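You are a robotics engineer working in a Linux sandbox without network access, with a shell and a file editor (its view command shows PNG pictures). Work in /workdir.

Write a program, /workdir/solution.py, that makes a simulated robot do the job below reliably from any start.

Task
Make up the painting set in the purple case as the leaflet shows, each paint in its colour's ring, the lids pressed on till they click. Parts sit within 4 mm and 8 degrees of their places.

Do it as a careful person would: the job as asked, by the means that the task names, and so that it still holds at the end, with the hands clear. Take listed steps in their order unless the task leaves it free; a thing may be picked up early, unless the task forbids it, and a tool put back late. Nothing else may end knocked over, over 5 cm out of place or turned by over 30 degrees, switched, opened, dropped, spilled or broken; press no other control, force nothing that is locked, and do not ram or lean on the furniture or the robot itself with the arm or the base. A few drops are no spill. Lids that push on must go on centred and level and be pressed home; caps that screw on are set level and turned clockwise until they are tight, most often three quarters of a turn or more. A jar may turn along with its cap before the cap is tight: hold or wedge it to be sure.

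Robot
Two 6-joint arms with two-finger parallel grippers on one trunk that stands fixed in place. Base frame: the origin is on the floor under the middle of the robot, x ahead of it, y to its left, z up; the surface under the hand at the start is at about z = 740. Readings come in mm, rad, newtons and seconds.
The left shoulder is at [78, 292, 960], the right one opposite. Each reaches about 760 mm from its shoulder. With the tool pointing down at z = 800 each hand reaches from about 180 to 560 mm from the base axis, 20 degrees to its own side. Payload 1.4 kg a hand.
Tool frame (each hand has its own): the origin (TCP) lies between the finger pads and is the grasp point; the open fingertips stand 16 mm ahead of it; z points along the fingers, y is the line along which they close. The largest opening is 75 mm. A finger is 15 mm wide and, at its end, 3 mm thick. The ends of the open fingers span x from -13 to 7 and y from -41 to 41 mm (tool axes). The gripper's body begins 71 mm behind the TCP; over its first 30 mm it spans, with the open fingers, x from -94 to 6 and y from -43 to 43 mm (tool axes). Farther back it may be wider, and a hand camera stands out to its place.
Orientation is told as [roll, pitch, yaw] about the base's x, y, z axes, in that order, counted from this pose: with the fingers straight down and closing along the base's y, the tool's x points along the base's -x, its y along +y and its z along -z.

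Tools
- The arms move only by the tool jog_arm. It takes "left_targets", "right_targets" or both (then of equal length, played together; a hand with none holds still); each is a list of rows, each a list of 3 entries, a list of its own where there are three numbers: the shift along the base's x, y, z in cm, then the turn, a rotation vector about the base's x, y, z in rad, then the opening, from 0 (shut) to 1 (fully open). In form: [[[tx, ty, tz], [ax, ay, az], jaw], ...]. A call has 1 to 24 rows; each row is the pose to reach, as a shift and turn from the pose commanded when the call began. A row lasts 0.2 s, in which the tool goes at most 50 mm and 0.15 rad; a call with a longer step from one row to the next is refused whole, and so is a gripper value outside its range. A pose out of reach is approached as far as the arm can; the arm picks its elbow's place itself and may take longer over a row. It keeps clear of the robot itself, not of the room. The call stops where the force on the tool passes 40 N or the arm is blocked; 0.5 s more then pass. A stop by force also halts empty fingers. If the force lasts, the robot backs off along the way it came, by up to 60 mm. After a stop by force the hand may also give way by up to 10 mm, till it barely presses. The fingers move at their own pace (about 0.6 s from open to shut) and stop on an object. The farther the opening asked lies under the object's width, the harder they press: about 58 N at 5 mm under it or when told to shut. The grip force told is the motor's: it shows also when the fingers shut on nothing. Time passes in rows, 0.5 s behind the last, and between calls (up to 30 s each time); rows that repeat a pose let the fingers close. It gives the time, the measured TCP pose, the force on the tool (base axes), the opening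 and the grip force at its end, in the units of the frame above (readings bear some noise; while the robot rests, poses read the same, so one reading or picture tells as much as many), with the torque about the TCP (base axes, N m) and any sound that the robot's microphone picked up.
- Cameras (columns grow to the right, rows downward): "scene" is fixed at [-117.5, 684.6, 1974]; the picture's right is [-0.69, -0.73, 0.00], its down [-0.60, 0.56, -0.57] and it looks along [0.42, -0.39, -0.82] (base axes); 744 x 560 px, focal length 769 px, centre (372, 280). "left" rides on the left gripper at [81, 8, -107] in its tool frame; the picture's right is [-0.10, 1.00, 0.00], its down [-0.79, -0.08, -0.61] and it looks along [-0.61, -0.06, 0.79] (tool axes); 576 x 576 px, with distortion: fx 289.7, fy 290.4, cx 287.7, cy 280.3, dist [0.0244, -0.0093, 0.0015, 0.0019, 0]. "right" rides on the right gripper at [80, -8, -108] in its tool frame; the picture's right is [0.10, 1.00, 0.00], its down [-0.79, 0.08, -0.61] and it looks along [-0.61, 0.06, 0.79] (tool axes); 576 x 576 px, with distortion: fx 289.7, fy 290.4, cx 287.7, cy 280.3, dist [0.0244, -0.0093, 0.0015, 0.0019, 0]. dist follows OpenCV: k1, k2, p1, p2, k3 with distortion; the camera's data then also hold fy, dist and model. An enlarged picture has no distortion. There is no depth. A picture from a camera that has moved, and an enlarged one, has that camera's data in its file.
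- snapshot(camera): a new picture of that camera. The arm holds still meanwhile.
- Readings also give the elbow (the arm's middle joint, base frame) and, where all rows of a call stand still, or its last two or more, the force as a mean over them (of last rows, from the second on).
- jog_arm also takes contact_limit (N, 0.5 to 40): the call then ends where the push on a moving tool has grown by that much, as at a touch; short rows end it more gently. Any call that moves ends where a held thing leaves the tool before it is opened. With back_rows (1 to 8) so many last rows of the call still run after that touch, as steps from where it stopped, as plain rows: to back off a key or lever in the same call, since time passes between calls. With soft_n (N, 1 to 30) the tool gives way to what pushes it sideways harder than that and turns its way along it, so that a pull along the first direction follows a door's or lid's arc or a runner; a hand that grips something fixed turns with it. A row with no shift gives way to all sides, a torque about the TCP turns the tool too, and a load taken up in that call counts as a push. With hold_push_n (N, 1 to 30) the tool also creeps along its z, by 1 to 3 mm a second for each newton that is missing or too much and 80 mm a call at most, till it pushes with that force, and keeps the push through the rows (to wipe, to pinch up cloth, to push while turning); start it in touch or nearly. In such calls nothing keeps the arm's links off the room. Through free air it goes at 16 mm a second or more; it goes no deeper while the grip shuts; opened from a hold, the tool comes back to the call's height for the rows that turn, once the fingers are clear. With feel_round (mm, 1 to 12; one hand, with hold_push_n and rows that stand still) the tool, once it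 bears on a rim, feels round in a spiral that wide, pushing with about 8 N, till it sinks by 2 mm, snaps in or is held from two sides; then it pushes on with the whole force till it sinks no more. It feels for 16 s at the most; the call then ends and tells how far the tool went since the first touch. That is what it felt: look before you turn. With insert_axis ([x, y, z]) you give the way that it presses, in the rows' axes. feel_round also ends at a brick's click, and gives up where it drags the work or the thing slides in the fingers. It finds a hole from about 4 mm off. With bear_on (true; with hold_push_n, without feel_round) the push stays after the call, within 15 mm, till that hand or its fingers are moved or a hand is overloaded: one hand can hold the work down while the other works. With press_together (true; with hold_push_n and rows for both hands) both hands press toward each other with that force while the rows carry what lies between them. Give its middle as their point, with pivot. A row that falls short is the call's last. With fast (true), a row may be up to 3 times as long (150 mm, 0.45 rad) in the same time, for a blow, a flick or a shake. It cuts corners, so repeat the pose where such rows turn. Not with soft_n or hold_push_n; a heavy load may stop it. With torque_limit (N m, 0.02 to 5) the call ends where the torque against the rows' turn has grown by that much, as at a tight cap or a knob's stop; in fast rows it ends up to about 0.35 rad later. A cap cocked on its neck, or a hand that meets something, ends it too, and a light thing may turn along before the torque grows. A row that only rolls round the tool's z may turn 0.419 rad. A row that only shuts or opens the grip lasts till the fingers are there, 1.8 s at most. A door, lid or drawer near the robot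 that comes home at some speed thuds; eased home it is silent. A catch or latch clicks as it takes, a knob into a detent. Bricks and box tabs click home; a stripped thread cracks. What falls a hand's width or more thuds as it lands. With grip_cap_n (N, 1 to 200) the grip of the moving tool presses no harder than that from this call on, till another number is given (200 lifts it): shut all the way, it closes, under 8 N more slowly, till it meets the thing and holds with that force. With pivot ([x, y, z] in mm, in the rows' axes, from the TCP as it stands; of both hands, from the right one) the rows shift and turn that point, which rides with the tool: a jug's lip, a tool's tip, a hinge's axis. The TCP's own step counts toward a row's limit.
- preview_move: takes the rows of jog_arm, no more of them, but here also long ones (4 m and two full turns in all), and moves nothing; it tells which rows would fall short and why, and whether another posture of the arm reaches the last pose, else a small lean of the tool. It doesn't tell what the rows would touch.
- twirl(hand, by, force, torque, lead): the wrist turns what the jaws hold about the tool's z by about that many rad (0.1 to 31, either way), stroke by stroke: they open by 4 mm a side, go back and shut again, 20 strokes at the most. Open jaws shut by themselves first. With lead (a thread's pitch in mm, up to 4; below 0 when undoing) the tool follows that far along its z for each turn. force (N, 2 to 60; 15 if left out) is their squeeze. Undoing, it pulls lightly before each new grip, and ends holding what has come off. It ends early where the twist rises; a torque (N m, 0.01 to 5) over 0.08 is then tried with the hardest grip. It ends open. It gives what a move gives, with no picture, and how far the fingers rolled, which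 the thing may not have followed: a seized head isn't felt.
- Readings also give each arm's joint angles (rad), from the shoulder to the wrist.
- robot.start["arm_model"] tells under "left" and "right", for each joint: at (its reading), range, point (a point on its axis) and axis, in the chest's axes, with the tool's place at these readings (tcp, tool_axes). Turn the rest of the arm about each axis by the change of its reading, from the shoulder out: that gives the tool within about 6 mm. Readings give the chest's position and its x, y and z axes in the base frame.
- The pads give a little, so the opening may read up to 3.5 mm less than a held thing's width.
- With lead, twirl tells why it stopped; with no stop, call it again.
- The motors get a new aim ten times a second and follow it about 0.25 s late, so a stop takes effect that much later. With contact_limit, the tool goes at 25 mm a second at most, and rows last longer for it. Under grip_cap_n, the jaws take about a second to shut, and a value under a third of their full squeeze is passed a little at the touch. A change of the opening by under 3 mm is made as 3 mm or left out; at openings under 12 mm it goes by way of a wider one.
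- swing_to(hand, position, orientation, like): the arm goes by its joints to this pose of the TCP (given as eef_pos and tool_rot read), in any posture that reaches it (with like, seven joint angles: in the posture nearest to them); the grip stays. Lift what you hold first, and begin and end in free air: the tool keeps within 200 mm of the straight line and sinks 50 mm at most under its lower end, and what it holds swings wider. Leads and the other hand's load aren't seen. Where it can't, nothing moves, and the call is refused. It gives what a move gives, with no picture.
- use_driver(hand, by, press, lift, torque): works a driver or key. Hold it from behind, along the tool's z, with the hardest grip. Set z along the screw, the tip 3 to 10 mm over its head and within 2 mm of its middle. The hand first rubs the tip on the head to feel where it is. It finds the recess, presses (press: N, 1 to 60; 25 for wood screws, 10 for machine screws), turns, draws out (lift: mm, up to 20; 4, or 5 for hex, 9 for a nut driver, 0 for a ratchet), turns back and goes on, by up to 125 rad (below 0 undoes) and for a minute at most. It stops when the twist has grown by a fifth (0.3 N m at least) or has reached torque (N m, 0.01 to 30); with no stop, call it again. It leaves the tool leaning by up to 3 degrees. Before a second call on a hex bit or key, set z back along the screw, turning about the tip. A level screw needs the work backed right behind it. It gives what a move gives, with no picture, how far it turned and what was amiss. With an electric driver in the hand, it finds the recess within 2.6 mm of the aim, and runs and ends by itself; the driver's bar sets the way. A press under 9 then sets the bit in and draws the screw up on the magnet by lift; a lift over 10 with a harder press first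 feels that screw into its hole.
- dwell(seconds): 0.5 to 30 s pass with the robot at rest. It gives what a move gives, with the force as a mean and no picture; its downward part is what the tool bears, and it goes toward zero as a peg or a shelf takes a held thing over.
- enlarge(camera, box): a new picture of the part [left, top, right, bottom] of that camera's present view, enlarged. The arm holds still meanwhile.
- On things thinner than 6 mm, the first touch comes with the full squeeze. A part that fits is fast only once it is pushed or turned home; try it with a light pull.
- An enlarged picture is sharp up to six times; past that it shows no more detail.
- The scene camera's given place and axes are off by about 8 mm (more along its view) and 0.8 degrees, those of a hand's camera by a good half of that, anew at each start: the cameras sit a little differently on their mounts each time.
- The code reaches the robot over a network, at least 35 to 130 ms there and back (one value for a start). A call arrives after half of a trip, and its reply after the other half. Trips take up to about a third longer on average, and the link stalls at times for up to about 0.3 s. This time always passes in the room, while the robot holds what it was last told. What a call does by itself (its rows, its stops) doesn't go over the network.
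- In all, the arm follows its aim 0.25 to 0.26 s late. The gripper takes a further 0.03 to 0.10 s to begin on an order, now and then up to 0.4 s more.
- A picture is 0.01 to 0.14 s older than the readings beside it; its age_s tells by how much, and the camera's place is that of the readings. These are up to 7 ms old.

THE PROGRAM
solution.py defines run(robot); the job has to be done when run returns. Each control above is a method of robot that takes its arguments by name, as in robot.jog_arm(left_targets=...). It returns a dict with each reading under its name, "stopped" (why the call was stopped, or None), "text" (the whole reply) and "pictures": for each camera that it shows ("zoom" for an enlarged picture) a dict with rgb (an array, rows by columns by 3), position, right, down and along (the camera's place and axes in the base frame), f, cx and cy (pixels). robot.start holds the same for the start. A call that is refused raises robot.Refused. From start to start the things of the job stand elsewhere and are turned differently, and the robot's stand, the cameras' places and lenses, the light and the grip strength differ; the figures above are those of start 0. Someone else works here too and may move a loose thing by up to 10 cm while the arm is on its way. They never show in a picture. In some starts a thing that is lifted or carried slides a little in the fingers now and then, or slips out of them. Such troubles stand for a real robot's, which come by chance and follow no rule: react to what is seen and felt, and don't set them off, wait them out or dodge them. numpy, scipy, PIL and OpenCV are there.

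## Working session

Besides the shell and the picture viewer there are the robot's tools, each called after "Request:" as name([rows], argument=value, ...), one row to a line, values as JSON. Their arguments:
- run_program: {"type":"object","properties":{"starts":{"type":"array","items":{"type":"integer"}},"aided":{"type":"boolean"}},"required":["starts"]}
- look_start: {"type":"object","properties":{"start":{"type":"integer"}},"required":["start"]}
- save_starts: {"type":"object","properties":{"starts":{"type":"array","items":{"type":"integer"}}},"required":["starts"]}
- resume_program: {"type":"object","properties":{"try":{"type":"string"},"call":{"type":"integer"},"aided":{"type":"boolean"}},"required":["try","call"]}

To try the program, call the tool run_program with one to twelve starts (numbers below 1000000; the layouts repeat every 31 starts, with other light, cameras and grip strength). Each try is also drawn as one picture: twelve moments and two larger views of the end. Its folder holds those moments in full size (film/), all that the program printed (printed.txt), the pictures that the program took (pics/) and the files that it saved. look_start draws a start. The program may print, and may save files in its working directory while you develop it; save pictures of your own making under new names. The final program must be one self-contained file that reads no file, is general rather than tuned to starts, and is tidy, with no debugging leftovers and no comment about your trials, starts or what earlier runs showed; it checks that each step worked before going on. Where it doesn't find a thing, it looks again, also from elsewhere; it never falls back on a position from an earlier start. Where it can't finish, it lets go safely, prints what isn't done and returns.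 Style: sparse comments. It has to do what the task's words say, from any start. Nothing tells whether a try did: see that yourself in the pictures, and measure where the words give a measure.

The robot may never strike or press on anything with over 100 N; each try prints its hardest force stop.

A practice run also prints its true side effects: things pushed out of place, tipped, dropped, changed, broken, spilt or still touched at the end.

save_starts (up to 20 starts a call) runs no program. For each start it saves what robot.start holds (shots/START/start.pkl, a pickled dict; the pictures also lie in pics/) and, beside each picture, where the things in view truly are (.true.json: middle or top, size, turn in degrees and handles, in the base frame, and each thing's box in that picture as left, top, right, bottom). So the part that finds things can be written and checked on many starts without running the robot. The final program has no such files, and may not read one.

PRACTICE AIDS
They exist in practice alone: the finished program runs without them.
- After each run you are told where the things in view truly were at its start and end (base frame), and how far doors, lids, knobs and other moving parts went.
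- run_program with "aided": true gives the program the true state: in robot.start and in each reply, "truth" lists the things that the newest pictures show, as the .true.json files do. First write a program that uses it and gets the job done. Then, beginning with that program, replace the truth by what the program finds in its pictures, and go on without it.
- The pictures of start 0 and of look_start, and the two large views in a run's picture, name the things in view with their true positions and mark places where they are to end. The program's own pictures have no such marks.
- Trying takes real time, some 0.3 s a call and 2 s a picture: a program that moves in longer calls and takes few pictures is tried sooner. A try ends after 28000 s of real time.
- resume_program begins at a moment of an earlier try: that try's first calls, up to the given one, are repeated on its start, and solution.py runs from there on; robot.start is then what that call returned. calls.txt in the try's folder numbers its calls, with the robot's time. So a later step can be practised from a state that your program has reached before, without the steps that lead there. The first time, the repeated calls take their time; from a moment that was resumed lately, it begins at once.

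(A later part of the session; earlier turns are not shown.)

```bash
cd /workdir && cat src/35_gripper.py src/36_parts.py
```

```text
# A finger's corners in the tool frame, with y counted outward from its pad.
FINGER_BACK = np.array([[5.7, 2.7, 16.0], [5.7, 7.0, -10.5], [5.7, 24.3, -51.5]])
FINGER_PAD = np.array([[5.3, 0.2, 16.5], [-6.5, 0.1, 16.2], [-18.5, 0.1, 2.5], [-46, 1.9, -27.5]])


def on_finger(P, side, opening):
    return (np.asarray(P, float) + [0, opening / 2, 0]) * [1, side, 1]


def along_line(corners, step):
    s = np.r_[0, np.cumsum(norm(np.diff(corners, axis=0)))]
    t = np.linspace(0, s[-1], int(s[-1] / step) + 2)
    return vec(*[np.interp(t, s, c) for c in corners.T])


def hide_gripper(view, mount, margin):
    view.hidden[:] = 0
    grow = margin * view.f / 130
    tip = np.r_[FINGER_BACK[:2], FINGER_PAD[:3]]
    base = np.r_[FINGER_BACK[1:], FINGER_PAD[2:], [[5.7, 28, -64], [-70, 2, -58], [5.7, 0, -64]]]
    for side in (-1, 1):
        for P in (tip, base):
            view.hide(view.project(mount, on_finger(P, side, view.opening)), grow)
    view.hide(view.project(mount, [[x, y, z] for y in (-66, 66) for x, z in ((6, -53), (10, -125))]), grow)


def align_fingers(view, mount, reaches):
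    """Fits the camera's pose in the tool frame to the fingers' outlines; gives it and its information matrix."""
    parts = []
    for side in (-1, 1):
        for line, inward in ((FINGER_BACK, (0, -1, 0)), (FINGER_PAD, (0, 1, 0)),
                             (np.array([[5.5, 0.9, 16.4], [5.5, 1.9, 16.4]]), (0, 0, -1))):
            P = on_finger(along_line(line, 1.5 if len(line) > 2 else 0.2), side, view.opening)
            P = P[1:-1][(P[1:-1, 2] > -40) & (P[1:-1, 0] > -36)]
            parts.append((P, unit(np.gradient(P, axis=0)), np.tile(np.multiply(inward, [1, side, 1]), (len(P), 1))))
    P, along, inward = [np.concatenate(p) for p in zip(*parts)]
    first, H = mount, None
    for reach in reaches:
        u, n = view.normals(mount, P, along, inward)
        offset, strength, _, behind = scan(view, u, n, reach, lambda c: -np.minimum(c.max(2), 4.7))
        ok = (strength > 0.2) & (abs(chroma(behind)).max(1) < 0.2)
        if ok.sum() < 40:
            return first, None
        g = view.slopes(mount, P[ok], n[ok])
        x, H, r = robust_step(-np.c_[g, np.cross(P[ok] - mount[:3, 3], g)], offset[ok], stiffness(4, 0.4),
                              between(mount, first), max(0.5, reach / 5))
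        mount = nudged(mount, x)
    return mount, H / 6 if (abs(r) < 1).sum() > 0.45 * len(P) else None


def hide_arm(view, cam, frames):
    ball = np.r_[np.eye(3), -np.eye(3), unit(np.indices((2, 2, 2)).reshape(3, -1).T - 0.5)]
    joints = list(frames[:5, :3, 3]) + list(apply(frames[5], [[-44, 0, -70], [0, 0, -20]]))
    for A, B in zip(joints, joints[1:]):
        P = np.r_[A + 55 * ball, B + 55 * ball]
        if ((P - cam[:3, 3]) @ cam[:3, 2]).min() > 30:
            view.hide(view.project(cam, P))


def hand_points(mount):
    """Points on the hand's outside, and for each the way it goes along y as the fingers open."""
    finger = [along_line(line, step) for line, step in (
        (np.r_[FINGER_BACK, [[5.7, 28, -64]]], 6), (np.array([[5.7, 0, 16.3], [5.7, 0, -40]]), 8),
        (np.array([[5.7, 2.7, 16.3], [-7, 2.7, 16.3], [-19, 5, 2.5], [-72, 20, -56]]), 6),
        (np.array([[5.7, 0, 16.3], [-7, 0, 16.3], [-19, 0, 2.5], [-72, 2, -56]]), 8))]
    finger = np.concatenate(finger)
    body = [along_line(np.array([[x, -45, z], [x, 45, z]]), 15) for x, z in ((7, -56), (7, -100), (-94, -71))]
    body.append(np.array([[-85, y, z] for y in (-35, 35) for z in (-120, -180, -240)]))
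    camera = [apply(mount, along_line(np.array([[-14, -10, z], [14, -10, z]]), 7)) for z in (1, -10, -22)]
    camera.append(apply(mount, [[x, 12, z] for x in (-14, 14) for z in (1, -22)]))
    fixed = np.concatenate(body + camera)
    return (np.r_[finger, finger * [1, -1, 1], fixed],
            np.r_[np.ones(len(finger)), -np.ones(len(finger)), np.zeros(len(fixed))])


class Upright:
    """A part with upright walls, in its own frame: z from its foot, turned as it lies in the case."""
    GRID = 0.25

    def __init__(self, name, rim, height, rounding, symmetry, colour="white"):
        self.name, self.height, self.rounding, self.symmetry, self.colour = name, height, rounding, symmetry, colour
        self.spin = 0 if symmetry else 2
        self.rim = resample(rim, 1.5)
        self.out = outward(self.rim)
        self.radius = norm(self.rim).max()
        self.layers = [("white", lifted(self.rim, z)) for z in np.linspace(0, height - rounding / 2, 7)]
        inside = np.zeros((320, 320), np.uint8)
        cv2.fillPoly(inside, [np.round((rim / self.GRID + 159.5) * 16).astype(np.int32)], 1, shift=4)
        self.depth = cv2.distanceTransform(inside, cv2.DIST_L2, 5) * self.GRID

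    def blocks(self, P, eye):
        """Whether the lines of sight through the points P pass through the part."""
        z = np.linspace(0.1, self.height - 0.1, 40)
        d = P - eye
        d[:, 2] = np.minimum(d[:, 2], -0.05 * norm(d[:, :2]))
        xy = P[:, None, :2] + d[:, None, :2] * ((z - P[:, 2:]) / d[:, 2:])[..., None]
        inset = self.rounding - np.sqrt(self.rounding ** 2 - np.maximum(z - self.height + self.rounding, 0) ** 2)
        return (sample(self.depth, xy / self.GRID + 159.5) > inset + 0.3).any(1)

    def edges(self, eye):
        """The outline as seen from eye: points, tangents, inward directions and the colours inside."""
        N = lifted(self.out, 0)
        along, r = np.cross(UP, N), self.rounding
        centre = lifted(self.rim, self.height - r) - r * N
        ray = unit(centre - eye)
        away = (ray * N).sum(1)
        top = unit(N * abs(ray[:, 2:]) + UP * abs(away)[:, None])
        near = away < 0
        P = np.where(near[:, None], lifted(self.rim, 0), centre + r * top)
        N = np.where(near[:, None], unit(N - UP), top)
        grazing = np.flatnonzero(near != np.roll(near, 1))
        for z in np.arange(2, self.height - r, 1.5):
            P = np.r_[P, lifted(self.rim[grazing], z)]
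            N, along = np.r_[N, lifted(self.out[grazing], 0)], np.r_[along, np.tile(UP, (len(grazing), 1))]
        free = ~self.blocks(P + 0.6 * N, eye)
        return P[free], along[free], -N[free], np.zeros((free.sum(), 3))

    def creases(self, eye):
        return self.edges(eye)[:2]


class Pot(Upright):
    LABEL, NECK, MOUTH, PAINT = 0.9, 21.0, 13.33, 27.7

    def __init__(self, colour):
        super().__init__(colour, circle(15, 96), 30.0, 1.6, 0, colour)
        hue = "red" if colour == "pink" else colour
        self.layers = [(hue if z < self.NECK else "white", lifted(self.rim, z)) for z in (0, 7, 14, 20, 21, 25, 30)]
        self.layers.append((hue, lifted(circle(12.8), 29.3)))

    def edges(self, eye):
        P, along, inward, tints = super().edges(eye)
        P[:, 2] = np.maximum(P[:, 2], self.LABEL)
        tints[P[:, 2] < self.NECK] = TINT[self.colour]
        N = lifted(circle(1, 56), 0)
        facing = (N * unit(eye * [1, 1, 0])).sum(1)
        band = (facing > 0.3) & (norm(eye[:2]) > 0.2 * eye[2])
        mouth = N * self.MOUTH + UP * np.where(facing > 0, 30, self.PAINT)[:, None]
        steep = eye[2] - 30 > np.where(facing > 0, 0.1, 0.6) * norm(eye[:2])
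        more = np.r_[(N * 15 + UP * self.NECK)[band], mouth[steep]]
        around = np.cross(UP, unit(more * [1, 1, 0]))
        into = np.where(more[:, 2:] == self.NECK, -UP, np.cross(UP, around))
        return (np.r_[P, more], np.r_[along, around], np.r_[inward, into],
                np.r_[tints, np.tile(TINT[self.colour], (len(more), 1))])

    def creases(self, eye):
        P, along = turned_lines(eye, 15, (self.LABEL, self.NECK, 29), ((14.1, 30), (self.MOUTH, 30)))
        paint = lifted(circle(self.MOUTH, 72), self.PAINT)
        paint = paint[norm((paint + (eye - paint) * (30 - self.PAINT) / max(eye[2] - self.PAINT, 1))[:, :2]) < self.MOUTH - 0.5]
        return np.r_[P, paint], np.r_[along, unit(np.cross(UP, paint))]


class Lid(Upright):
    def __init__(self):
        super().__init__("lid", circle(17.5, 96), 11.7, 1.3, 0)


def turned_lines(eye, radius, levels, on_top):
    """The lines on a round part that show from eye, as points and tangents."""
    N = lifted(circle(1, 72), 0)
    near = N[N @ unit(eye * [1, 1, 0]) > 0.35]
    rings = [near * radius + z * UP for z in levels] + [N * r + z * UP for r, z in on_top if eye[2] > z + 8]
    P = np.concatenate(rings)
    turn_off = np.arccos(min(radius / norm(eye[:2]), 1))
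    z = np.arange(levels[0] + 1, levels[-1], 1.0)
    sides = np.concatenate([radius * rz(a) @ unit(eye * [1, 1, 0]) + z[:, None] * UP for a in (turn_off, -turn_off)])
    return np.r_[P, sides], np.r_[unit(np.cross(UP, P)), np.tile(UP, (len(sides), 1))]


class Brush:
    """Lies along y with its bristles ahead."""
    name, symmetry, spin, height, radius = "brush", 1, 1, 10.0, 63.0
    END, FERRULE, BRISTLES, TIP = -62.5, 27.5, 44.5, 62.5

    def __init__(self):
        self.rim = resample(np.array([[5, self.END], [5, self.TIP], [-5, self.TIP], [-5, self.END]]), 2.5)
        self.out = outward(self.rim)
        spans = (("red", self.END, self.FERRULE), ("grey", self.FERRULE, self.BRISTLES), ("tan", self.BRISTLES, 60))
        self.layers = [(hue, np.array([[w, a, z], [w, b, z], [-w, b, z], [-w, a, z]]))
                       for w, z in ((3.5, 1.5), (5, 5), (3.5, 8.5)) for hue, a, b in spans]

    def edges(self, eye):
        axis = np.array([0.0, 1.0, 0.0])
        y = np.arange(self.END + 2, self.FERRULE - 1, 2.0)
        centre = vec(0, np.r_[y, y], 5)
        N = unit(np.cross(centre - eye, axis)) * np.repeat([1, -1], len(y))[:, None]
        parts = [(centre + 5 * N, np.tile(axis, (len(N), 1)), -N)]
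        ring = np.insert(circle(1, 40), 1, 0, axis=1)
        facing = ring @ unit((eye - [0, 0, 5]) * [1, 0, 1])
        for y, inward, shown in ((self.FERRULE, -axis, facing > 0.3),
                                 (self.END, axis, facing * np.sign(eye[1] - self.END) > 0.3)):
            parts.append((5 * ring[shown] + [0, y, 5], np.cross(ring[shown], axis), np.tile(inward, (shown.sum(), 1))))
        P, along, inward = [np.concatenate(p) for p in zip(*parts)]
        return P, along, inward, np.tile(TINT["handle"], (len(P), 1))

    def creases(self, eye):
        return self.edges(eye)[:2]


class Sunk:
    """A part of which only what stands above a level shows."""

    def __init__(self, model, depth):
        self.whole, self.depth, self.name, self.spin, self.height = model, depth, model.name, model.spin, model.height

    def edges(self, eye):
        return self.above(self.whole.edges(eye))

    def creases(self, eye):
        return self.above(self.whole.creases(eye))

    def above(self, lines):
        return [a[lines[0][:, 2] > self.depth] for a in lines]


def shrunk(P, by):
    P = resample(P, 0.5)
    Q = P - by * outward(P)
    return Q[norm(Q[:, None] - P).min(1) > by - 0.03]


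MODELS = {name: Upright(name, shrunk(outline(POCKETS[name]), 1.05), height, rounding, symmetry)
          for name, height, rounding, symmetry in (("star", 16.7, 2.4, 5), ("butterfly", 16.1, 2.0, 1),
                                                   ("daisy", 16.1, 2.7, 6), ("frog", 16.7, 2.0, 1),
                                                   ("heart", 18.4, 1.8, 1), ("paw", 15.9, 1.7, 1))}
MODELS.update({colour: Pot(colour) for colour in PAINTS})
MODELS.update(lid=Lid(), brush=Brush())


def off_white(logs, white):
    d = logs - white
    return np.hypot(greenness(d), 0.25 * (d[..., 0] - d[..., 2]))


def hue_maps(logs, white):
    """For each hue, from -1 to 1, how much the pixels look like it."""
    c, light = chroma(logs - white), (logs - white).mean(-1)
    plain = (0.085 - off_white(logs, white)) / 0.04
    maps = {"white": np.minimum(plain, (light + 0.95) / 0.15), "grey": plain + 0.5,
            "tan": np.minimum((c[..., 0] - c[..., 2] - 0.12) / 0.1, (c[..., 0] - c[..., 1] + 0.02) / 0.03)}
    for hue, tint, least in (("red", "handle", 0.2), ("yellow", "yellow", 0.6), ("green", "green", 0.33),
                             ("blue", "blue", 0.3)):
        amount = c @ unit(TINT[tint])
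        maps[hue] = np.minimum((amount - least) / 0.08, (amount / (norm(c) + 1e-6) - 0.82) / 0.06)
    return {hue: m.clip(-1, 1).astype(np.float32) for hue, m in maps.items()}


def match(view, cam, spot, choices, span):
    """Slides silhouettes over the picture round a spot. Gives (score, model, pose), the best first."""
    middle = np.r_[spot[:2], spot[2] + 8]
    centre, scale = view.project(cam, middle), view.f / max((middle - cam[:3, 3]) @ cam[:3, 2], 30)
    half = int(max(model.radius for model, _ in choices) * 1.25 + 14)
    steps = np.arange(-half - span, half + span + 1)
    u = centre + scale * vec(*np.meshgrid(steps, steps))
    shown = view.shows(u)
    maps = {hue: m * shown for hue, m in hue_maps(sample(view.log, u), view.white).items()}
    found = []
    for model, yaw in choices:
        T = flat(*spot[:2], yaw, spot[2])
        hues = sorted({hue for hue, _ in model.layers})
        drawn = np.zeros((2 * half + 1, 2 * half + 1), np.uint8)
        for hue, P in model.layers:
            corners = ((view.project(cam, apply(T, P)) - centre) / scale + half).clip(-999, 999)
            cv2.fillPoly(drawn, [np.round(corners * 8).astype(np.int32)], hues.index(hue) + 1, shift=3)
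        score = sum(cv2.matchTemplate(maps[hue], (drawn == i + 1).astype(np.float32), cv2.TM_CCORR)
                    for i, hue in enumerate(hues))
        _, best, _, at = cv2.minMaxLoc(score)
        T[:2, 3] = view.ground(cam, centre + scale * (np.array(at) - span), middle[2])[:2]
        found.append((best, model, T))
    return sorted(found, key=lambda f: -f[0])


class Fit:
    """A part's pose fitted to its edges in a picture, with the share of the visible edge that agrees."""

    def __init__(self, view, cam, model, guess, prior, reaches=(4, 2.5, 1.5, 1), start=None):
        self.model, self.pose = model, guess if start is None else start
        self.share, self.shown, self.crisp = 0.0, 0.0, 0.0
        self.points = np.zeros((0, 2))  # dev
        scale = view.f / max((guess[:3, 3] - cam[:3, 3]) @ cam[:3, 2], 30)
        axis = np.r_[0, 0, 0, guess[:3, model.spin]] * bool(model.spin)
        self.guess, self.prior, self.unspun = guess, prior, 1e6 * np.outer(axis, axis)
        prior = prior + self.unspun
        for reach in reaches:
            eye = inv(self.pose) @ cam
            P, along, inward, tints = model.edges(eye[:3, 3])
            u, n = view.normals(eye, P, along, inward)
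            shown = view.shows(u) & view.shows(u - 3 * n)
            if shown.sum() < 12:
                self.share = 0.0
                return
            P, u, n, tints = apply(self.pose, P[shown]), u[shown], n[shown], tints[shown]
            pixels = max(round(reach * scale), 3)
            offset, strength, _, _ = scan(view, u, n, pixels, lambda c: self.likeness(c, tints, view.white))
            ok = (strength > 0.025) & view.shows(u + (offset[:, None] - 2) * n)
            g = view.slopes(cam, P[ok], n[ok])
            x, _, r = robust_step(np.c_[g, np.cross(P[ok] - self.pose[:3, 3], g)], offset[ok], prior,
                                  between(self.pose, guess), max(0.6, 0.25 * scale, pixels / 5))
            self.pose = nudged(self.pose, x)
            self.share = np.exp(-0.5 * (r / max(0.8, 0.45 * scale)) ** 2).sum() / len(u)
            self.shown = shown.mean()
            self.points = u[ok] + offset[ok, None] * n[ok]  # dev

    def sharpen(self, view, cam, prior=None):
        """Moves the pose onto the sharpest lines nearby, trying several distances from the camera."""
        prior = (self.prior if prior is None else prior) + self.unspun
        for ranges in ((0, -1.5, 1.5, -3, 3, -5, 5), (0,)):
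            eye, middle = inv(self.pose) @ cam, apply(self.pose, UP * self.model.height / 2)
            scale = view.f / ((middle - cam[:3, 3]) @ cam[:3, 2])
            P, along = self.model.creases(eye[:3, 3])
            u, n = view.normals(eye, P, along, along)
            shown = view.shows(u)
            if shown.sum() < 12:
                return self
            P, u, n = apply(self.pose, P[shown]), u[shown], n[shown]
            offsets, weights = ridges(view, u, n, max(1.1 * scale, 3))
            g = view.slopes(cam, P, n)
            J = np.c_[g, np.cross(P - self.pose[:3, 3], g)]
            pull, tries = between(self.pose, self.guess), []
            for further in ranges:
                x = np.r_[further * unit(middle - cam[:3, 3]), 0, 0, 0]
                for spread in np.maximum(scale * np.array([0.22, 0.15, 0.1, 0.07, 0.07, 0.07]), 0.5):
                    near = weights * np.exp(-0.5 * ((offsets - (J @ x)[:, None]) / spread) ** 2)
                    w = near / (near.sum(1, keepdims=True) + 0.15) / (2 * spread) ** 2
                    x = np.linalg.solve(J.T @ (J * w.sum(1)[:, None]) + prior, J.T @ (w * offsets).sum(1) + prior @ pull)
                tries.append((np.log1p(near.sum(1) / 0.15).sum() / 4 - 0.5 * (x - pull) @ prior @ (x - pull), x))
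            x = max(tries, key=lambda t: t[0])[1]
            self.pose = nudged(self.pose, x)
            self.crisp = (weights * np.exp(-0.5 * ((offsets - (J @ x)[:, None]) / max(0.2 * scale, 0.7)) ** 2)).max(1).mean()
        return self

    @staticmethod
    def likeness(logs, tints, white):
        pale = 0.3 * np.minimum((logs - white).mean(-1) + 0.7, 0) - np.minimum(off_white(logs, white), 0.3)
        coloured = 0.4 * ((logs - white) * unit(tints)[:, None]).sum(-1)
        return np.where(tints.any(1)[:, None], coloured, pale)


LYING = stiffness([15, 15, 3], [1.5, 1.5, 15])
ASKEW = stiffness([15, 15, 4], [9, 9, 15])
FAR_OFF = stiffness([15, 15, 0.1], [0.5, 0.5, 15])


def paint_of(view, cam, T):
    """Tells red from pink by the deepest colour, as glare pales the paint."""
    side = 15 * unit((cam[:3, 3] - T[:3, 3]) * [1, 1, 0])
    depth = 0
    for P in (lifted(circle(7, 12), 28), np.array([rz(a) @ side + z * UP for a in (-0.5, 0, 0.5) for z in (8, 12, 16)])):
        u = view.project(cam, T[:3, 3] + P)
        logs = sample(view.log, u[None])[0]
        depth = max(depth, np.median((logs[:, 0] - logs[:, 1]) * view.shows(u)))
    return "red" if depth > 0.92 else "pink"


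def best_fit(view, cam, spot, choices, span, prior, tries=4):
    view = view.about(cam, spot, 70)
    fits, found = [], match(view, cam, spot, choices, span)
    for score, model, T in found:
        if score < max(60, 0.7 * found[0][0]) or len(fits) == tries:
            break
        period = 2 * np.pi / max(model.symmetry, 1)
        if not any(f.model is model and abs(wrap(yaw_of(f.pose) - yaw_of(T), period)) < 16 * DEG for f in fits):
            fits.append(Fit(view, cam, model, T, prior))
            fits[-1].merit = fits[-1].share + 0.5 * score / found[0][0]
    best = max(fits, key=lambda f: f.merit, default=None)
    if best is None or best.share < 0.6 or best.shown < 0.5:
        return None
    if best.model.name in ("red", "pink"):
        best.model = MODELS[paint_of(view, cam, best.pose)]
    return best


def turns_of(model):
    period = 360 / model.symmetry if model.symmetry else 1
    return [(model, a * DEG) for a in np.arange(0, period, 12)]


def detect(view, cam, low, high, skip, fit_at):
    """All the parts that show between two corners of the table, but for spots that `skip` turns down."""
    step = 2.0
    logs, shown, P = view.plan_view(cam, TABLE + 14, low, high, step)
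    maps = {hue: np.where(shown, m, -1).astype(np.float32) for hue, m in hue_maps(logs, view.white).items()}
    reach = norm(vec(*np.mgrid[-30:31, -30:31])) * step
    disc, ring = [m.astype(np.float32) / m.sum() for m in (reach <= 11, abs(reach - 52) < 8)]
    thing = cv2.filter2D(np.max([maps[hue] for hue in ("white", "red", "yellow", "green", "blue")], 0), -1, disc)
    bare = shown & (table_green(logs) | (logs.mean(-1) < view.light - 0.8))
    thing[cv2.filter2D(bare.astype(np.float32), -1, ring) < 0.25 * cv2.filter2D(shown.astype(np.float32), -1, ring)] = -1
    thing = cv2.GaussianBlur(thing, (0, 0), 3)
    choices = [c for name, model in MODELS.items() if name not in ("pink", "brush") for c in turns_of(model)]
    fits = []
    for _ in range(40):
        i = np.unravel_index(thing.argmax(), thing.shape)
        if thing[i] < 0.25:
            break
        fit = None if skip(P[i]) else fit_at(view, P[i][:2], choices, 16)
        thing[norm(P - P[i]) < 22] = -1
        if fit and not any(norm(f.pose[:2, 3] - fit.pose[:2, 3]) < 20 for f in fits):
            fits.append(fit)
            thing[norm(P[..., :2] - fit.pose[:2, 3]) < fit.model.radius + 6] = -1
    count, labels = cv2.connectedComponents((maps["red"] > 0).astype(np.uint8))
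    for label in range(1, count):
        points = P[labels == label]
        if 80 < len(points) < 600 and not skip(points.mean(0)):
            middle, (w, h), angle = cv2.minAreaRect(points[:, :2].astype(np.float32))
            if max(w, h) > 50 and min(w, h) < 35:
                yaw = angle * DEG + (w > h) * np.pi / 2
                fits.append(fit_at(view, np.array(middle), [(MODELS["brush"], yaw + a) for a in (0, np.pi)], 35))
    return [f for f in fits if f]
```

```bash
cd /workdir && cat src/40_arm.py src/50_rig.py
```

```text
LOW = np.array([-2.58, -1.53, 0.27, -1.53, 0.06, -2.05])
HIGH = np.array([3.0, 2.05, 3.05, 1.53, 3.08, 2.05])
TOOL = np.array([44.0, 0.0, 166.3])
PARKED = np.array([-1.75, -0.5, 2.0, 1.5, np.pi / 2, 0.0])
STRAIGHT, FOLD = np.arctan2(60, 245), np.array([0, -0.489, 1, -0.511, 0, 0])
FLEX = np.array([0.0, 0.036, 0.023, 0.64, 1.25, 0.0]) * DEG


def root(hand):
    return np.array([60.0, 300.0 * SIDE[hand], 960.0])


def links(hand, q):
    s = SIDE[hand]
    steps = [pose(root(hand), rz(-s * q[..., 0])), pose((20, 0, 0), ry(q[..., 1])), pose((0, 0, 264), ry(q[..., 2])),
             pose((-60, 0, 245), ry(q[..., 3])), pose((0, 0, 74), rx(-s * (q[..., 4] - np.pi / 2))),
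             pose(R=rz(-s * q[..., 5])) @ pose(TOOL)]
    for i in range(1, 6):
        steps[i] = steps[i - 1] @ steps[i]
    return steps


def forward(hand, q):
    return links(hand, q)[-1]


def inverse(hand, T):
    """Joint angles for tool poses, and by how many mm the stretched arm would overreach them."""
    s, R = SIDE[hand], T[..., :3, :3]
    w = T[..., :3, 3] - R @ TOOL - root(hand)
    azimuth = np.arctan2(w[..., 1], w[..., 0])
    M = rz(-azimuth) @ R
    pitch, side = np.arctan2(M[..., 0, 2], M[..., 2, 2]) % (2 * np.pi), -np.arcsin(M[..., 1, 2].clip(-1, 1))
    N = rx(-side) @ ry(-pitch) @ M
    u, v = norm(w[..., :2]) - 20 - 74 * np.sin(pitch), w[..., 2] - 74 * np.cos(pitch)
    upper, fore = 264.0, np.hypot(60, 245)
    bend = np.arccos(((u * u + v * v - upper ** 2 - fore ** 2) / (2 * upper * fore)).clip(-1, 1))
    q2 = np.arctan2(u, v) - np.arctan2(fore * np.sin(bend), upper + fore * np.cos(bend))
    q3 = bend + STRAIGHT
    q = vec(-s * azimuth, q2, q3, pitch - q2 - q3, np.pi / 2 - s * side, -s * np.arctan2(N[..., 1, 0], N[..., 0, 0]))
    return q, upper + fore - np.hypot(u, v)


def flex(hand, q):
    """How far the links' weight bends each joint beyond its reading."""
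    L = links(hand, q)
    joints = [T[..., :3, 3] for T in L]
    middles = [(A + B) / 2 for A, B in zip(joints[1:4], joints[2:5])]
    middles += [(L[4] @ [0, 0, 20, 1])[..., :3], (L[5] @ [-39, 0, -96, 1])[..., :3]]
    bent = np.zeros(q.shape)
    for j in range(1, 5):
        lever = sum(w * (p - joints[j]) for p, w in zip(middles[j - 1:], (11.8, 9.8, 4.4, 3.9, 5.9)[j - 1:]))
        axis = -SIDE[hand] * L[j][..., :3, 0] if j == 4 else L[j][..., :3, 1]
        bent[..., j] = (np.cross(lever, -UP) * axis).sum(-1) / 1000 * FLEX[j]
    return bent


def crowding(T):
    """By how many mm a read tool pose must go forward for the hand to clear the robot's own body."""
    P = apply(T, [[x, y, -67] for x in (-86, 0) for y in (-55, 55)] + [[80, 0, -108]])
    beyond = (P[..., 2] - [900, 900, 900, 900, 880]).clip(0) + (abs(P[..., 1]) - 500).clip(0)
    return ([176, 176, 176, 176, 200] - 3 * beyond - P[..., 0]).max(-1).clip(0)


def attitude(heading, tilt=0.0, lean=0.0):
    """The tool's axes: facing `heading`, the closing line leaning, the fingers tilted forward about it."""
    return rz(heading) @ rx(lean) @ ry(-tilt) @ DOWN


def polar(hand, T):
    """A tool pose as radius, azimuth, height, heading off the azimuth, tilt and lean of the closing line."""
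    d, R = T[:3, 3] - root(hand), T[:3, :3] @ DOWN
    azimuth, heading = np.arctan2(d[1], d[0]), np.arctan2(-R[0, 1], R[1, 1])
    return np.array([norm(d[:2]), azimuth, T[2, 3], wrap(heading - azimuth), np.arctan2(R[2, 0], R[2, 2]),
                     np.arcsin(R[2, 1])])


def from_polar(hand, c):
    r, azimuth, z, heading, tilt, lean = np.moveaxis(c, -1, 0)
    p = vec(r * np.cos(azimuth) + root(hand)[0], r * np.sin(azimuth) + root(hand)[1], z)
    return pose(p, attitude(azimuth + heading, tilt, lean))


def sweep(hand, A, B, n):
    """Poses from A to B, straight but for keeping off the arm's base; what is level at both ends stays level."""
    c = np.linspace(polar(hand, A), polar(hand, B), n)
    d = np.linspace(A[:2, 3], B[:2, 3], n) - root(hand)[:2]
    c[:, 0], c[:, 1] = np.maximum(norm(d), min(c[0, 0], c[-1, 0], 400)), np.arctan2(d[:, 1], d[:, 0])
    return from_polar(hand, c)


class Calibration:
    """A Kalman filter for the arms' true joint zeros, bases and camera mounts, the scene camera and the case."""
    PART = {"left": slice(0, 17), "right": slice(17, 34), "scene": slice(34, 40), "case": slice(40, 43)}

    def __init__(self, mounts):
        self.mounts = mounts
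        arm = np.r_[np.array([1.8, 0.6, 0.8, 3, 2.5, 2.5]) * DEG, 24, 22, 3, 0.25 * DEG, 0.35 * DEG,
                    [4.5] * 3, [0.4 * DEG] * 3]
        self.cov = np.diag(np.r_[arm, arm, [12.0] * 3, [1.0 * DEG] * 3, 0, 0, 0] ** 2)
        self.x = np.zeros(43)
        self.x[[1, 18]], self.x[[10, 27]] = 0.65 * DEG, -1.0 * DEG

    def of(self, name, x=None):
        return (self.x if x is None else x)[self.PART[name]]

    def base(self, hand, x=None):
        return nudged(pose(root(hand)), np.r_[self.of(hand, x)[6:11], 0]) @ pose(-root(hand))

    def offsets(self, hand, q, x=None):
        return self.of(hand, x)[:6] + flex(hand, q)

    def shortfall(self, hand, q, x=None):
        """The reach, in mm, that the nearly straight arm lacks; it goes with the wrist's offset."""
        return abs(209 * self.of(hand, x)[3] * np.cos(q[..., 0]) + 2.5)

    def tool(self, hand, q, x=None):
        q = q + self.offsets(hand, q, x)
        bend = q[..., 2] - STRAIGHT
        truly = np.sqrt(bend ** 2 + (self.shortfall(hand, q, x) / 129) ** 2 / (bend ** 2 + 0.0155))
        return self.base(hand, x) @ forward(hand, q + (truly - bend)[..., None] * FOLD)

    def joints(self, hand, T):
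        """Joint readings for true tool poses, and how many mm of reach are left there."""
        q, spare = inverse(hand, inv(self.base(hand)) @ T)
        short, truly = self.shortfall(hand, q), q[..., 2] - STRAIGHT
        u = np.maximum(truly ** 2 + 0.0155, short / 64.5)
        bend = np.sqrt(np.maximum((u + np.sqrt((u ** 2 - (short / 64.5) ** 2).clip(0))) / 2 - 0.0155, 0.0144))
        q = q + (bend - truly)[..., None] * FOLD
        return q - self.offsets(hand, q), spare - np.maximum(short - 1, 1)

    def mount(self, hand, x=None):
        return nudged(self.mounts[hand], self.of(hand, x)[11:])

    def camera(self, view, x=None):
        if view.name == "scene":
            return nudged(view.given, self.of("scene", x))
        read = view.given @ inv(self.mounts[view.name])
        return self.tool(view.name, view.q, x) @ inv(forward(view.name, view.q)) @ read @ self.mount(view.name, x)

    def case(self, x=None):
        return flat(*self.of("case", x))

    def loosen_case(self, mm):
        self.cov[40:, 40:] += np.diag([mm, mm, mm / 120]) ** 2

    def learn(self, name, predict, seen, information, noise):
        """Takes in a seen pose; gives how many spreads it lay off the prediction."""
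        cov = np.linalg.inv(information + stiffness(100, 30)) + np.linalg.inv(noise)
        x = self.x
        for _ in range(3):
            T = predict(x)
            J = np.zeros((6, len(x)))
            for i in np.r_[self.PART[name], self.PART["case"]]:
                J[:, i] = between(T, predict(x + 1e-5 * (np.arange(len(x)) == i))) / 1e-5
            off = between(T, seen) + J @ (x - self.x)
            S = J @ self.cov @ J.T + cov
            surprise = np.sqrt(off @ np.linalg.solve(S, off) / 6)
            gain = self.cov @ J.T @ np.linalg.inv(S + cov * max(surprise ** 2 / 4 - 1, 0))
            x = self.x + gain @ off
        self.x, self.cov = x, self.cov - gain @ J @ self.cov
        self.cov = (self.cov + self.cov.T) / 2
        return surprise


class Setback(Exception):
    """A step did not turn out as planned."""


class Refusal(Setback):
    pass


class Rig:
    """Moves the arms and takes pictures in true, calibrated coordinates.

    The joints are soft: they stop short of their aim by LAG, and a force is made by aiming past the pose.
    Each joint is brought to a fine pose from one known side, from SLACK away."""
    LAG = np.array([2.8, 8.0, 3.0, 2.0, 3.5, 3.0]) / 1000
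    SLACK = np.array([14.0, 26.0, 18.0, 18.0, 14.0, 14.0]) / 1000
    CREEP = np.array([1, 0.6, 0.35, 0.17, 0.05, 0])
    GIVE = 1 / np.array([80.0, 75.0, 80.0, 10.0, 10.0, 10.0]) + FLEX

    def __init__(self, robot):
        self.robot, self.pictures, self.clicks = robot, robot.start["pictures"], 0
        self.take(robot.start)
        self.aim, self.jaw = dict(self.read), dict.fromkeys(SIDE, 75.0)
        self.white = {name: View(picture).white for name, picture in self.pictures.items()}
        self.cal = Calibration({hand: inv(self.read[hand]) @ given_pose(self.pictures[hand]) for hand in SIDE})
        self.way, self.miss = np.ones(6), np.zeros(6)

    def take(self, state):
        self.state = state
        turns = {hand: Rotation.from_euler("xyz", state[hand + "_tool_rot"]).as_matrix() for hand in SIDE}
        self.read = {hand: pose(state[hand + "_eef_pos"], turns[hand] @ DOWN) for hand in SIDE}

    def order(self, hand, control, arguments):
        try:
            self.take(control(**arguments))
        except self.robot.Refused as refusal:
            raise Refusal(f"a move was refused: {refusal}")
        self.clicks += "snap" in self.state["text"]
        if self.state["stopped"]:
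            self.aim[hand] = self.read[hand]
            raise Setback(self.state["stopped"])

    def q(self, hand):
        return np.delete(self.state[hand + "_joint angles"], 2)

    def opening(self, hand):
        return self.state[hand + "_opening"]

    def tool(self, hand):
        q = self.q(hand)
        return self.cal.tool(hand, q) @ inv(forward(hand, q)) @ self.read[hand]

    def sent(self, hand):
        return inverse(hand, self.aim[hand])[0]

    def joints(self, hand, T, least=0.3):
        """Joint angles for tool poses, drawn in to keep `least` mm of reach and the wrist's range, and off the trunk."""
        q, spare = self.cal.joints(hand, T)
        inward = unit((root(hand) - T[..., :3, 3]) * [1, 1, 0])
        shift = inward * (least - spare).clip(0)[..., None] + vec(crowding(forward(hand, q)), 0, 0)
        for _ in range(8):
            q = self.cal.joints(hand, pose(shift) @ T)[0]
            shift = shift + inward * 130 * (q[..., 3:4] - HIGH[3]).clip(0)
        return q.clip(LOW, HIGH)

    def swing(self, hand, q):
        T = forward(hand, q)
        self.order(hand, self.robot.swing_to, dict(
            hand=hand, position=T[:3, 3].tolist(), like=np.insert(q, 2, 0).tolist(),
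            orientation=Rotation.from_matrix(T[:3, :3] @ DOWN).as_euler("xyz").tolist()))
        self.aim[hand] = T

    def go(self, hand, q):
        """Goes to a posture through free air, row by row where a swing is refused."""
        try:
            self.swing(hand, q)
        except Refusal:
            note("SWING REFUSED")  # dev
            self.play(hand, np.linspace(self.sent(hand), q, 16))

    def play(self, hand, rows, jaws=None, **options):
        """Goes through rows of joint angles."""
        jaws = np.broadcast_to(self.jaw[hand] if jaws is None else jaws, len(rows)).clip(0, 75)
        aims, last = [], self.aim[hand]
        for T, jaw in zip(forward(hand, np.clip(rows, LOW, HIGH)), jaws):
            x = between(last, T)
            n = int(max(norm(x[:3]) / 49.5, norm(x[3:]) / 0.145)) + 1
            aims, last = aims + [(nudged(last, x * k / n), jaw) for k in range(1, n + 1)], T
        while aims:
            steps = [between(self.aim[hand], T) for T, _ in aims[:24]]
            steps = list(itertools.takewhile(lambda x: norm(x[3:]) < 2.4, steps))
            targets = [[(x[:3] / 10).tolist(), x[3:].tolist(), float(jaw / 75)] for x, (_, jaw) in zip(steps, aims)]
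            self.order(hand, self.robot.jog_arm, {hand + "_targets": targets, **options})
            (self.aim[hand], self.jaw[hand]), aims = aims[len(steps) - 1], aims[len(steps):]
            if "out of reach" in self.state["text"]:
                note("OUT OF REACH", self.state["text"][-200:])  # dev
                self.swing(hand, self.q(hand).clip(LOW, HIGH))

    def route(self, hand, stations, step):
        """Rows from the present command through true tool poses, eased in and out at each."""
        rows, share = [self.sent(hand)], np.linspace(0, 1, 41)
        stations = [self.tool(hand)] + list(stations)
        room = [np.clip(self.cal.joints(hand, T)[1], 0.3, 12) for T in stations]
        room[1:-1] = np.maximum(room[1:-1], min(room[0], room[-1]) + 2)
        for A, B, ends in zip(stations, stations[1:], zip(room, room[1:])):
            q = self.joints(hand, sweep(hand, A, B, len(share)), np.interp(share, (0, 1), ends))
            lead = np.where((len(rows) == 1) & (abs(q[20] - q[0]) > 0.005), np.sign(q[20] - q[0]) * self.LAG, rows[-1] - q[0])
            q = (q + (1 - share[:, None]) ** 2 * lead).clip(LOW, HIGH)
            dense = forward(hand, q)
            moves = np.array([between(S, T) for S, T in zip(dense, dense[1:])])
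            cost = np.max([norm(moves[:, :3]) / step, norm(moves[:, 3:]) / 0.14, abs(np.diff(q, axis=0)).max(1) / 0.18], 0)
            cost = np.r_[0, np.cumsum(cost + 1e-6)]
            k = np.arange(int(cost[-1] + 2.2)) + 0.5
            marks = np.cumsum(np.minimum(np.minimum(k, k[::-1]) / 2.2, 1))
            rows += list(vec(*[np.interp(marks / marks[-1] * cost[-1], cost, c) for c in q.T]))
        return np.array(rows[1:])

    def move(self, hand, *stations, jaw=None, step=45.0, rest=0):
        rows = self.route(hand, stations, step)
        self.play(hand, np.r_[rows, np.tile(rows[-1], (rest, 1))], jaw)

    def arrive(self, hand, *stations, jaw=None, step=45.0):
        """Creeps onto the last pose from the sides that a descent from there keeps, and notes what it misses."""
        q = self.joints(hand, raised(stations[-1], np.array([0, -10])))
        self.way = np.where(q[1] - q[0] < -0.002, -1, 1)
        rows = self.route(hand, stations, step)
        blend = np.linspace(0, 1, min(len(rows), 4) + 1)[1:, None]
        rows[-len(blend):] += blend * self.way * (self.LAG - self.SLACK)
        self.play(hand, np.r_[rows, q[0] + self.way * (self.LAG - self.SLACK * self.CREEP[:, None])], jaw)
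        self.miss = between(self.tool(hand), self.cal.tool(hand, q[0])) * [0.7, 0.7, 0.7, 0, 0, 0]

    def descent(self, hand, T, top):
        """Rows that come straight down onto T from `top` mm above it, after `arrive`."""
        heights = np.r_[top + np.array([0, 0, -0.5, -1.5, -3]), np.linspace(top - 5, 2, max(int(top / 9), 1) + 1), 0.5, 0]
        fade = np.r_[1, self.CREEP, np.zeros(len(heights))][:len(heights), None]
        return self.joints(hand, raised(nudged(T, self.miss), heights)) + self.way * (self.LAG - self.SLACK * fade)

    def led(self, rows):
        """Rows that go on from a descent, each joint led by its lag in the way that it turns."""
        way, out = self.way, []
        for before, q in zip(rows, rows[1:]):
            way = np.where(abs(q - before) > 0.002, np.sign(q - before), way)
            out.append(q + way * self.LAG)
        return np.array(out)

    def push(self, hand, q, point, force):
        """The change of aim that makes a point of the tool bear on things with this force, in N."""
        lever = (forward(hand, q + 1e-4 * np.eye(6)) - forward(hand, q)) @ np.r_[point, 1] / 0.1
        return self.GIVE * (np.asarray(force) @ lever[:, :3].T)

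    def grip(self, hand, force):
        """Shuts the fingers with the aim taken back to where the arm stands, as their motion frees its joints."""
        self.play(hand, [inverse(hand, self.read[hand])[0]] * 2, [self.jaw[hand], 0], grip_cap_n=force)

    def look(self, name, box=None):
        height, width = self.pictures[name]["rgb"].shape[:2]
        reply = self.robot.enlarge(camera=name, box=[float(b) for b in (box or (0, 0, width, height))])
        view = View(reply["pictures"]["zoom"], name, self.white[name])
        self.white[name] = view.white
        if name == "scene":
            for hand in SIDE:
                hide_arm(view, self.cal.camera(view), self.cal.base(hand) @ np.array(links(hand, self.q(hand))))
        else:
            view.q, view.opening = self.q(name), self.opening(name)
            self.read[name] = view.given @ inv(self.cal.mounts[name])
            hide_gripper(view, self.cal.mount(name), 1.5)
        return view

    def look_at(self, name, points):
        """An enlarged picture that takes in these points."""
        p = self.pictures[name]
        cam = nudged(given_pose(p), self.cal.of("scene")) if name == "scene" else \
            self.tool(name) @ self.cal.mount(name)
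        v = apply(inv(cam), points)
        size = np.array(p["rgb"].shape[1::-1])
        u = (p["f"] * v[:, :2] / np.maximum(v[:, 2:], 1) + [p["cx"], p["cy"]]).clip(0, size)
        half = size / 2 * max((np.ptp(u, axis=0) / size).max(), 1 / 6)
        middle = ((u.max(0) + u.min(0)) / 2).clip(half, size - half)
        return self.look(name, [*(middle - half), *(middle + half)])
```

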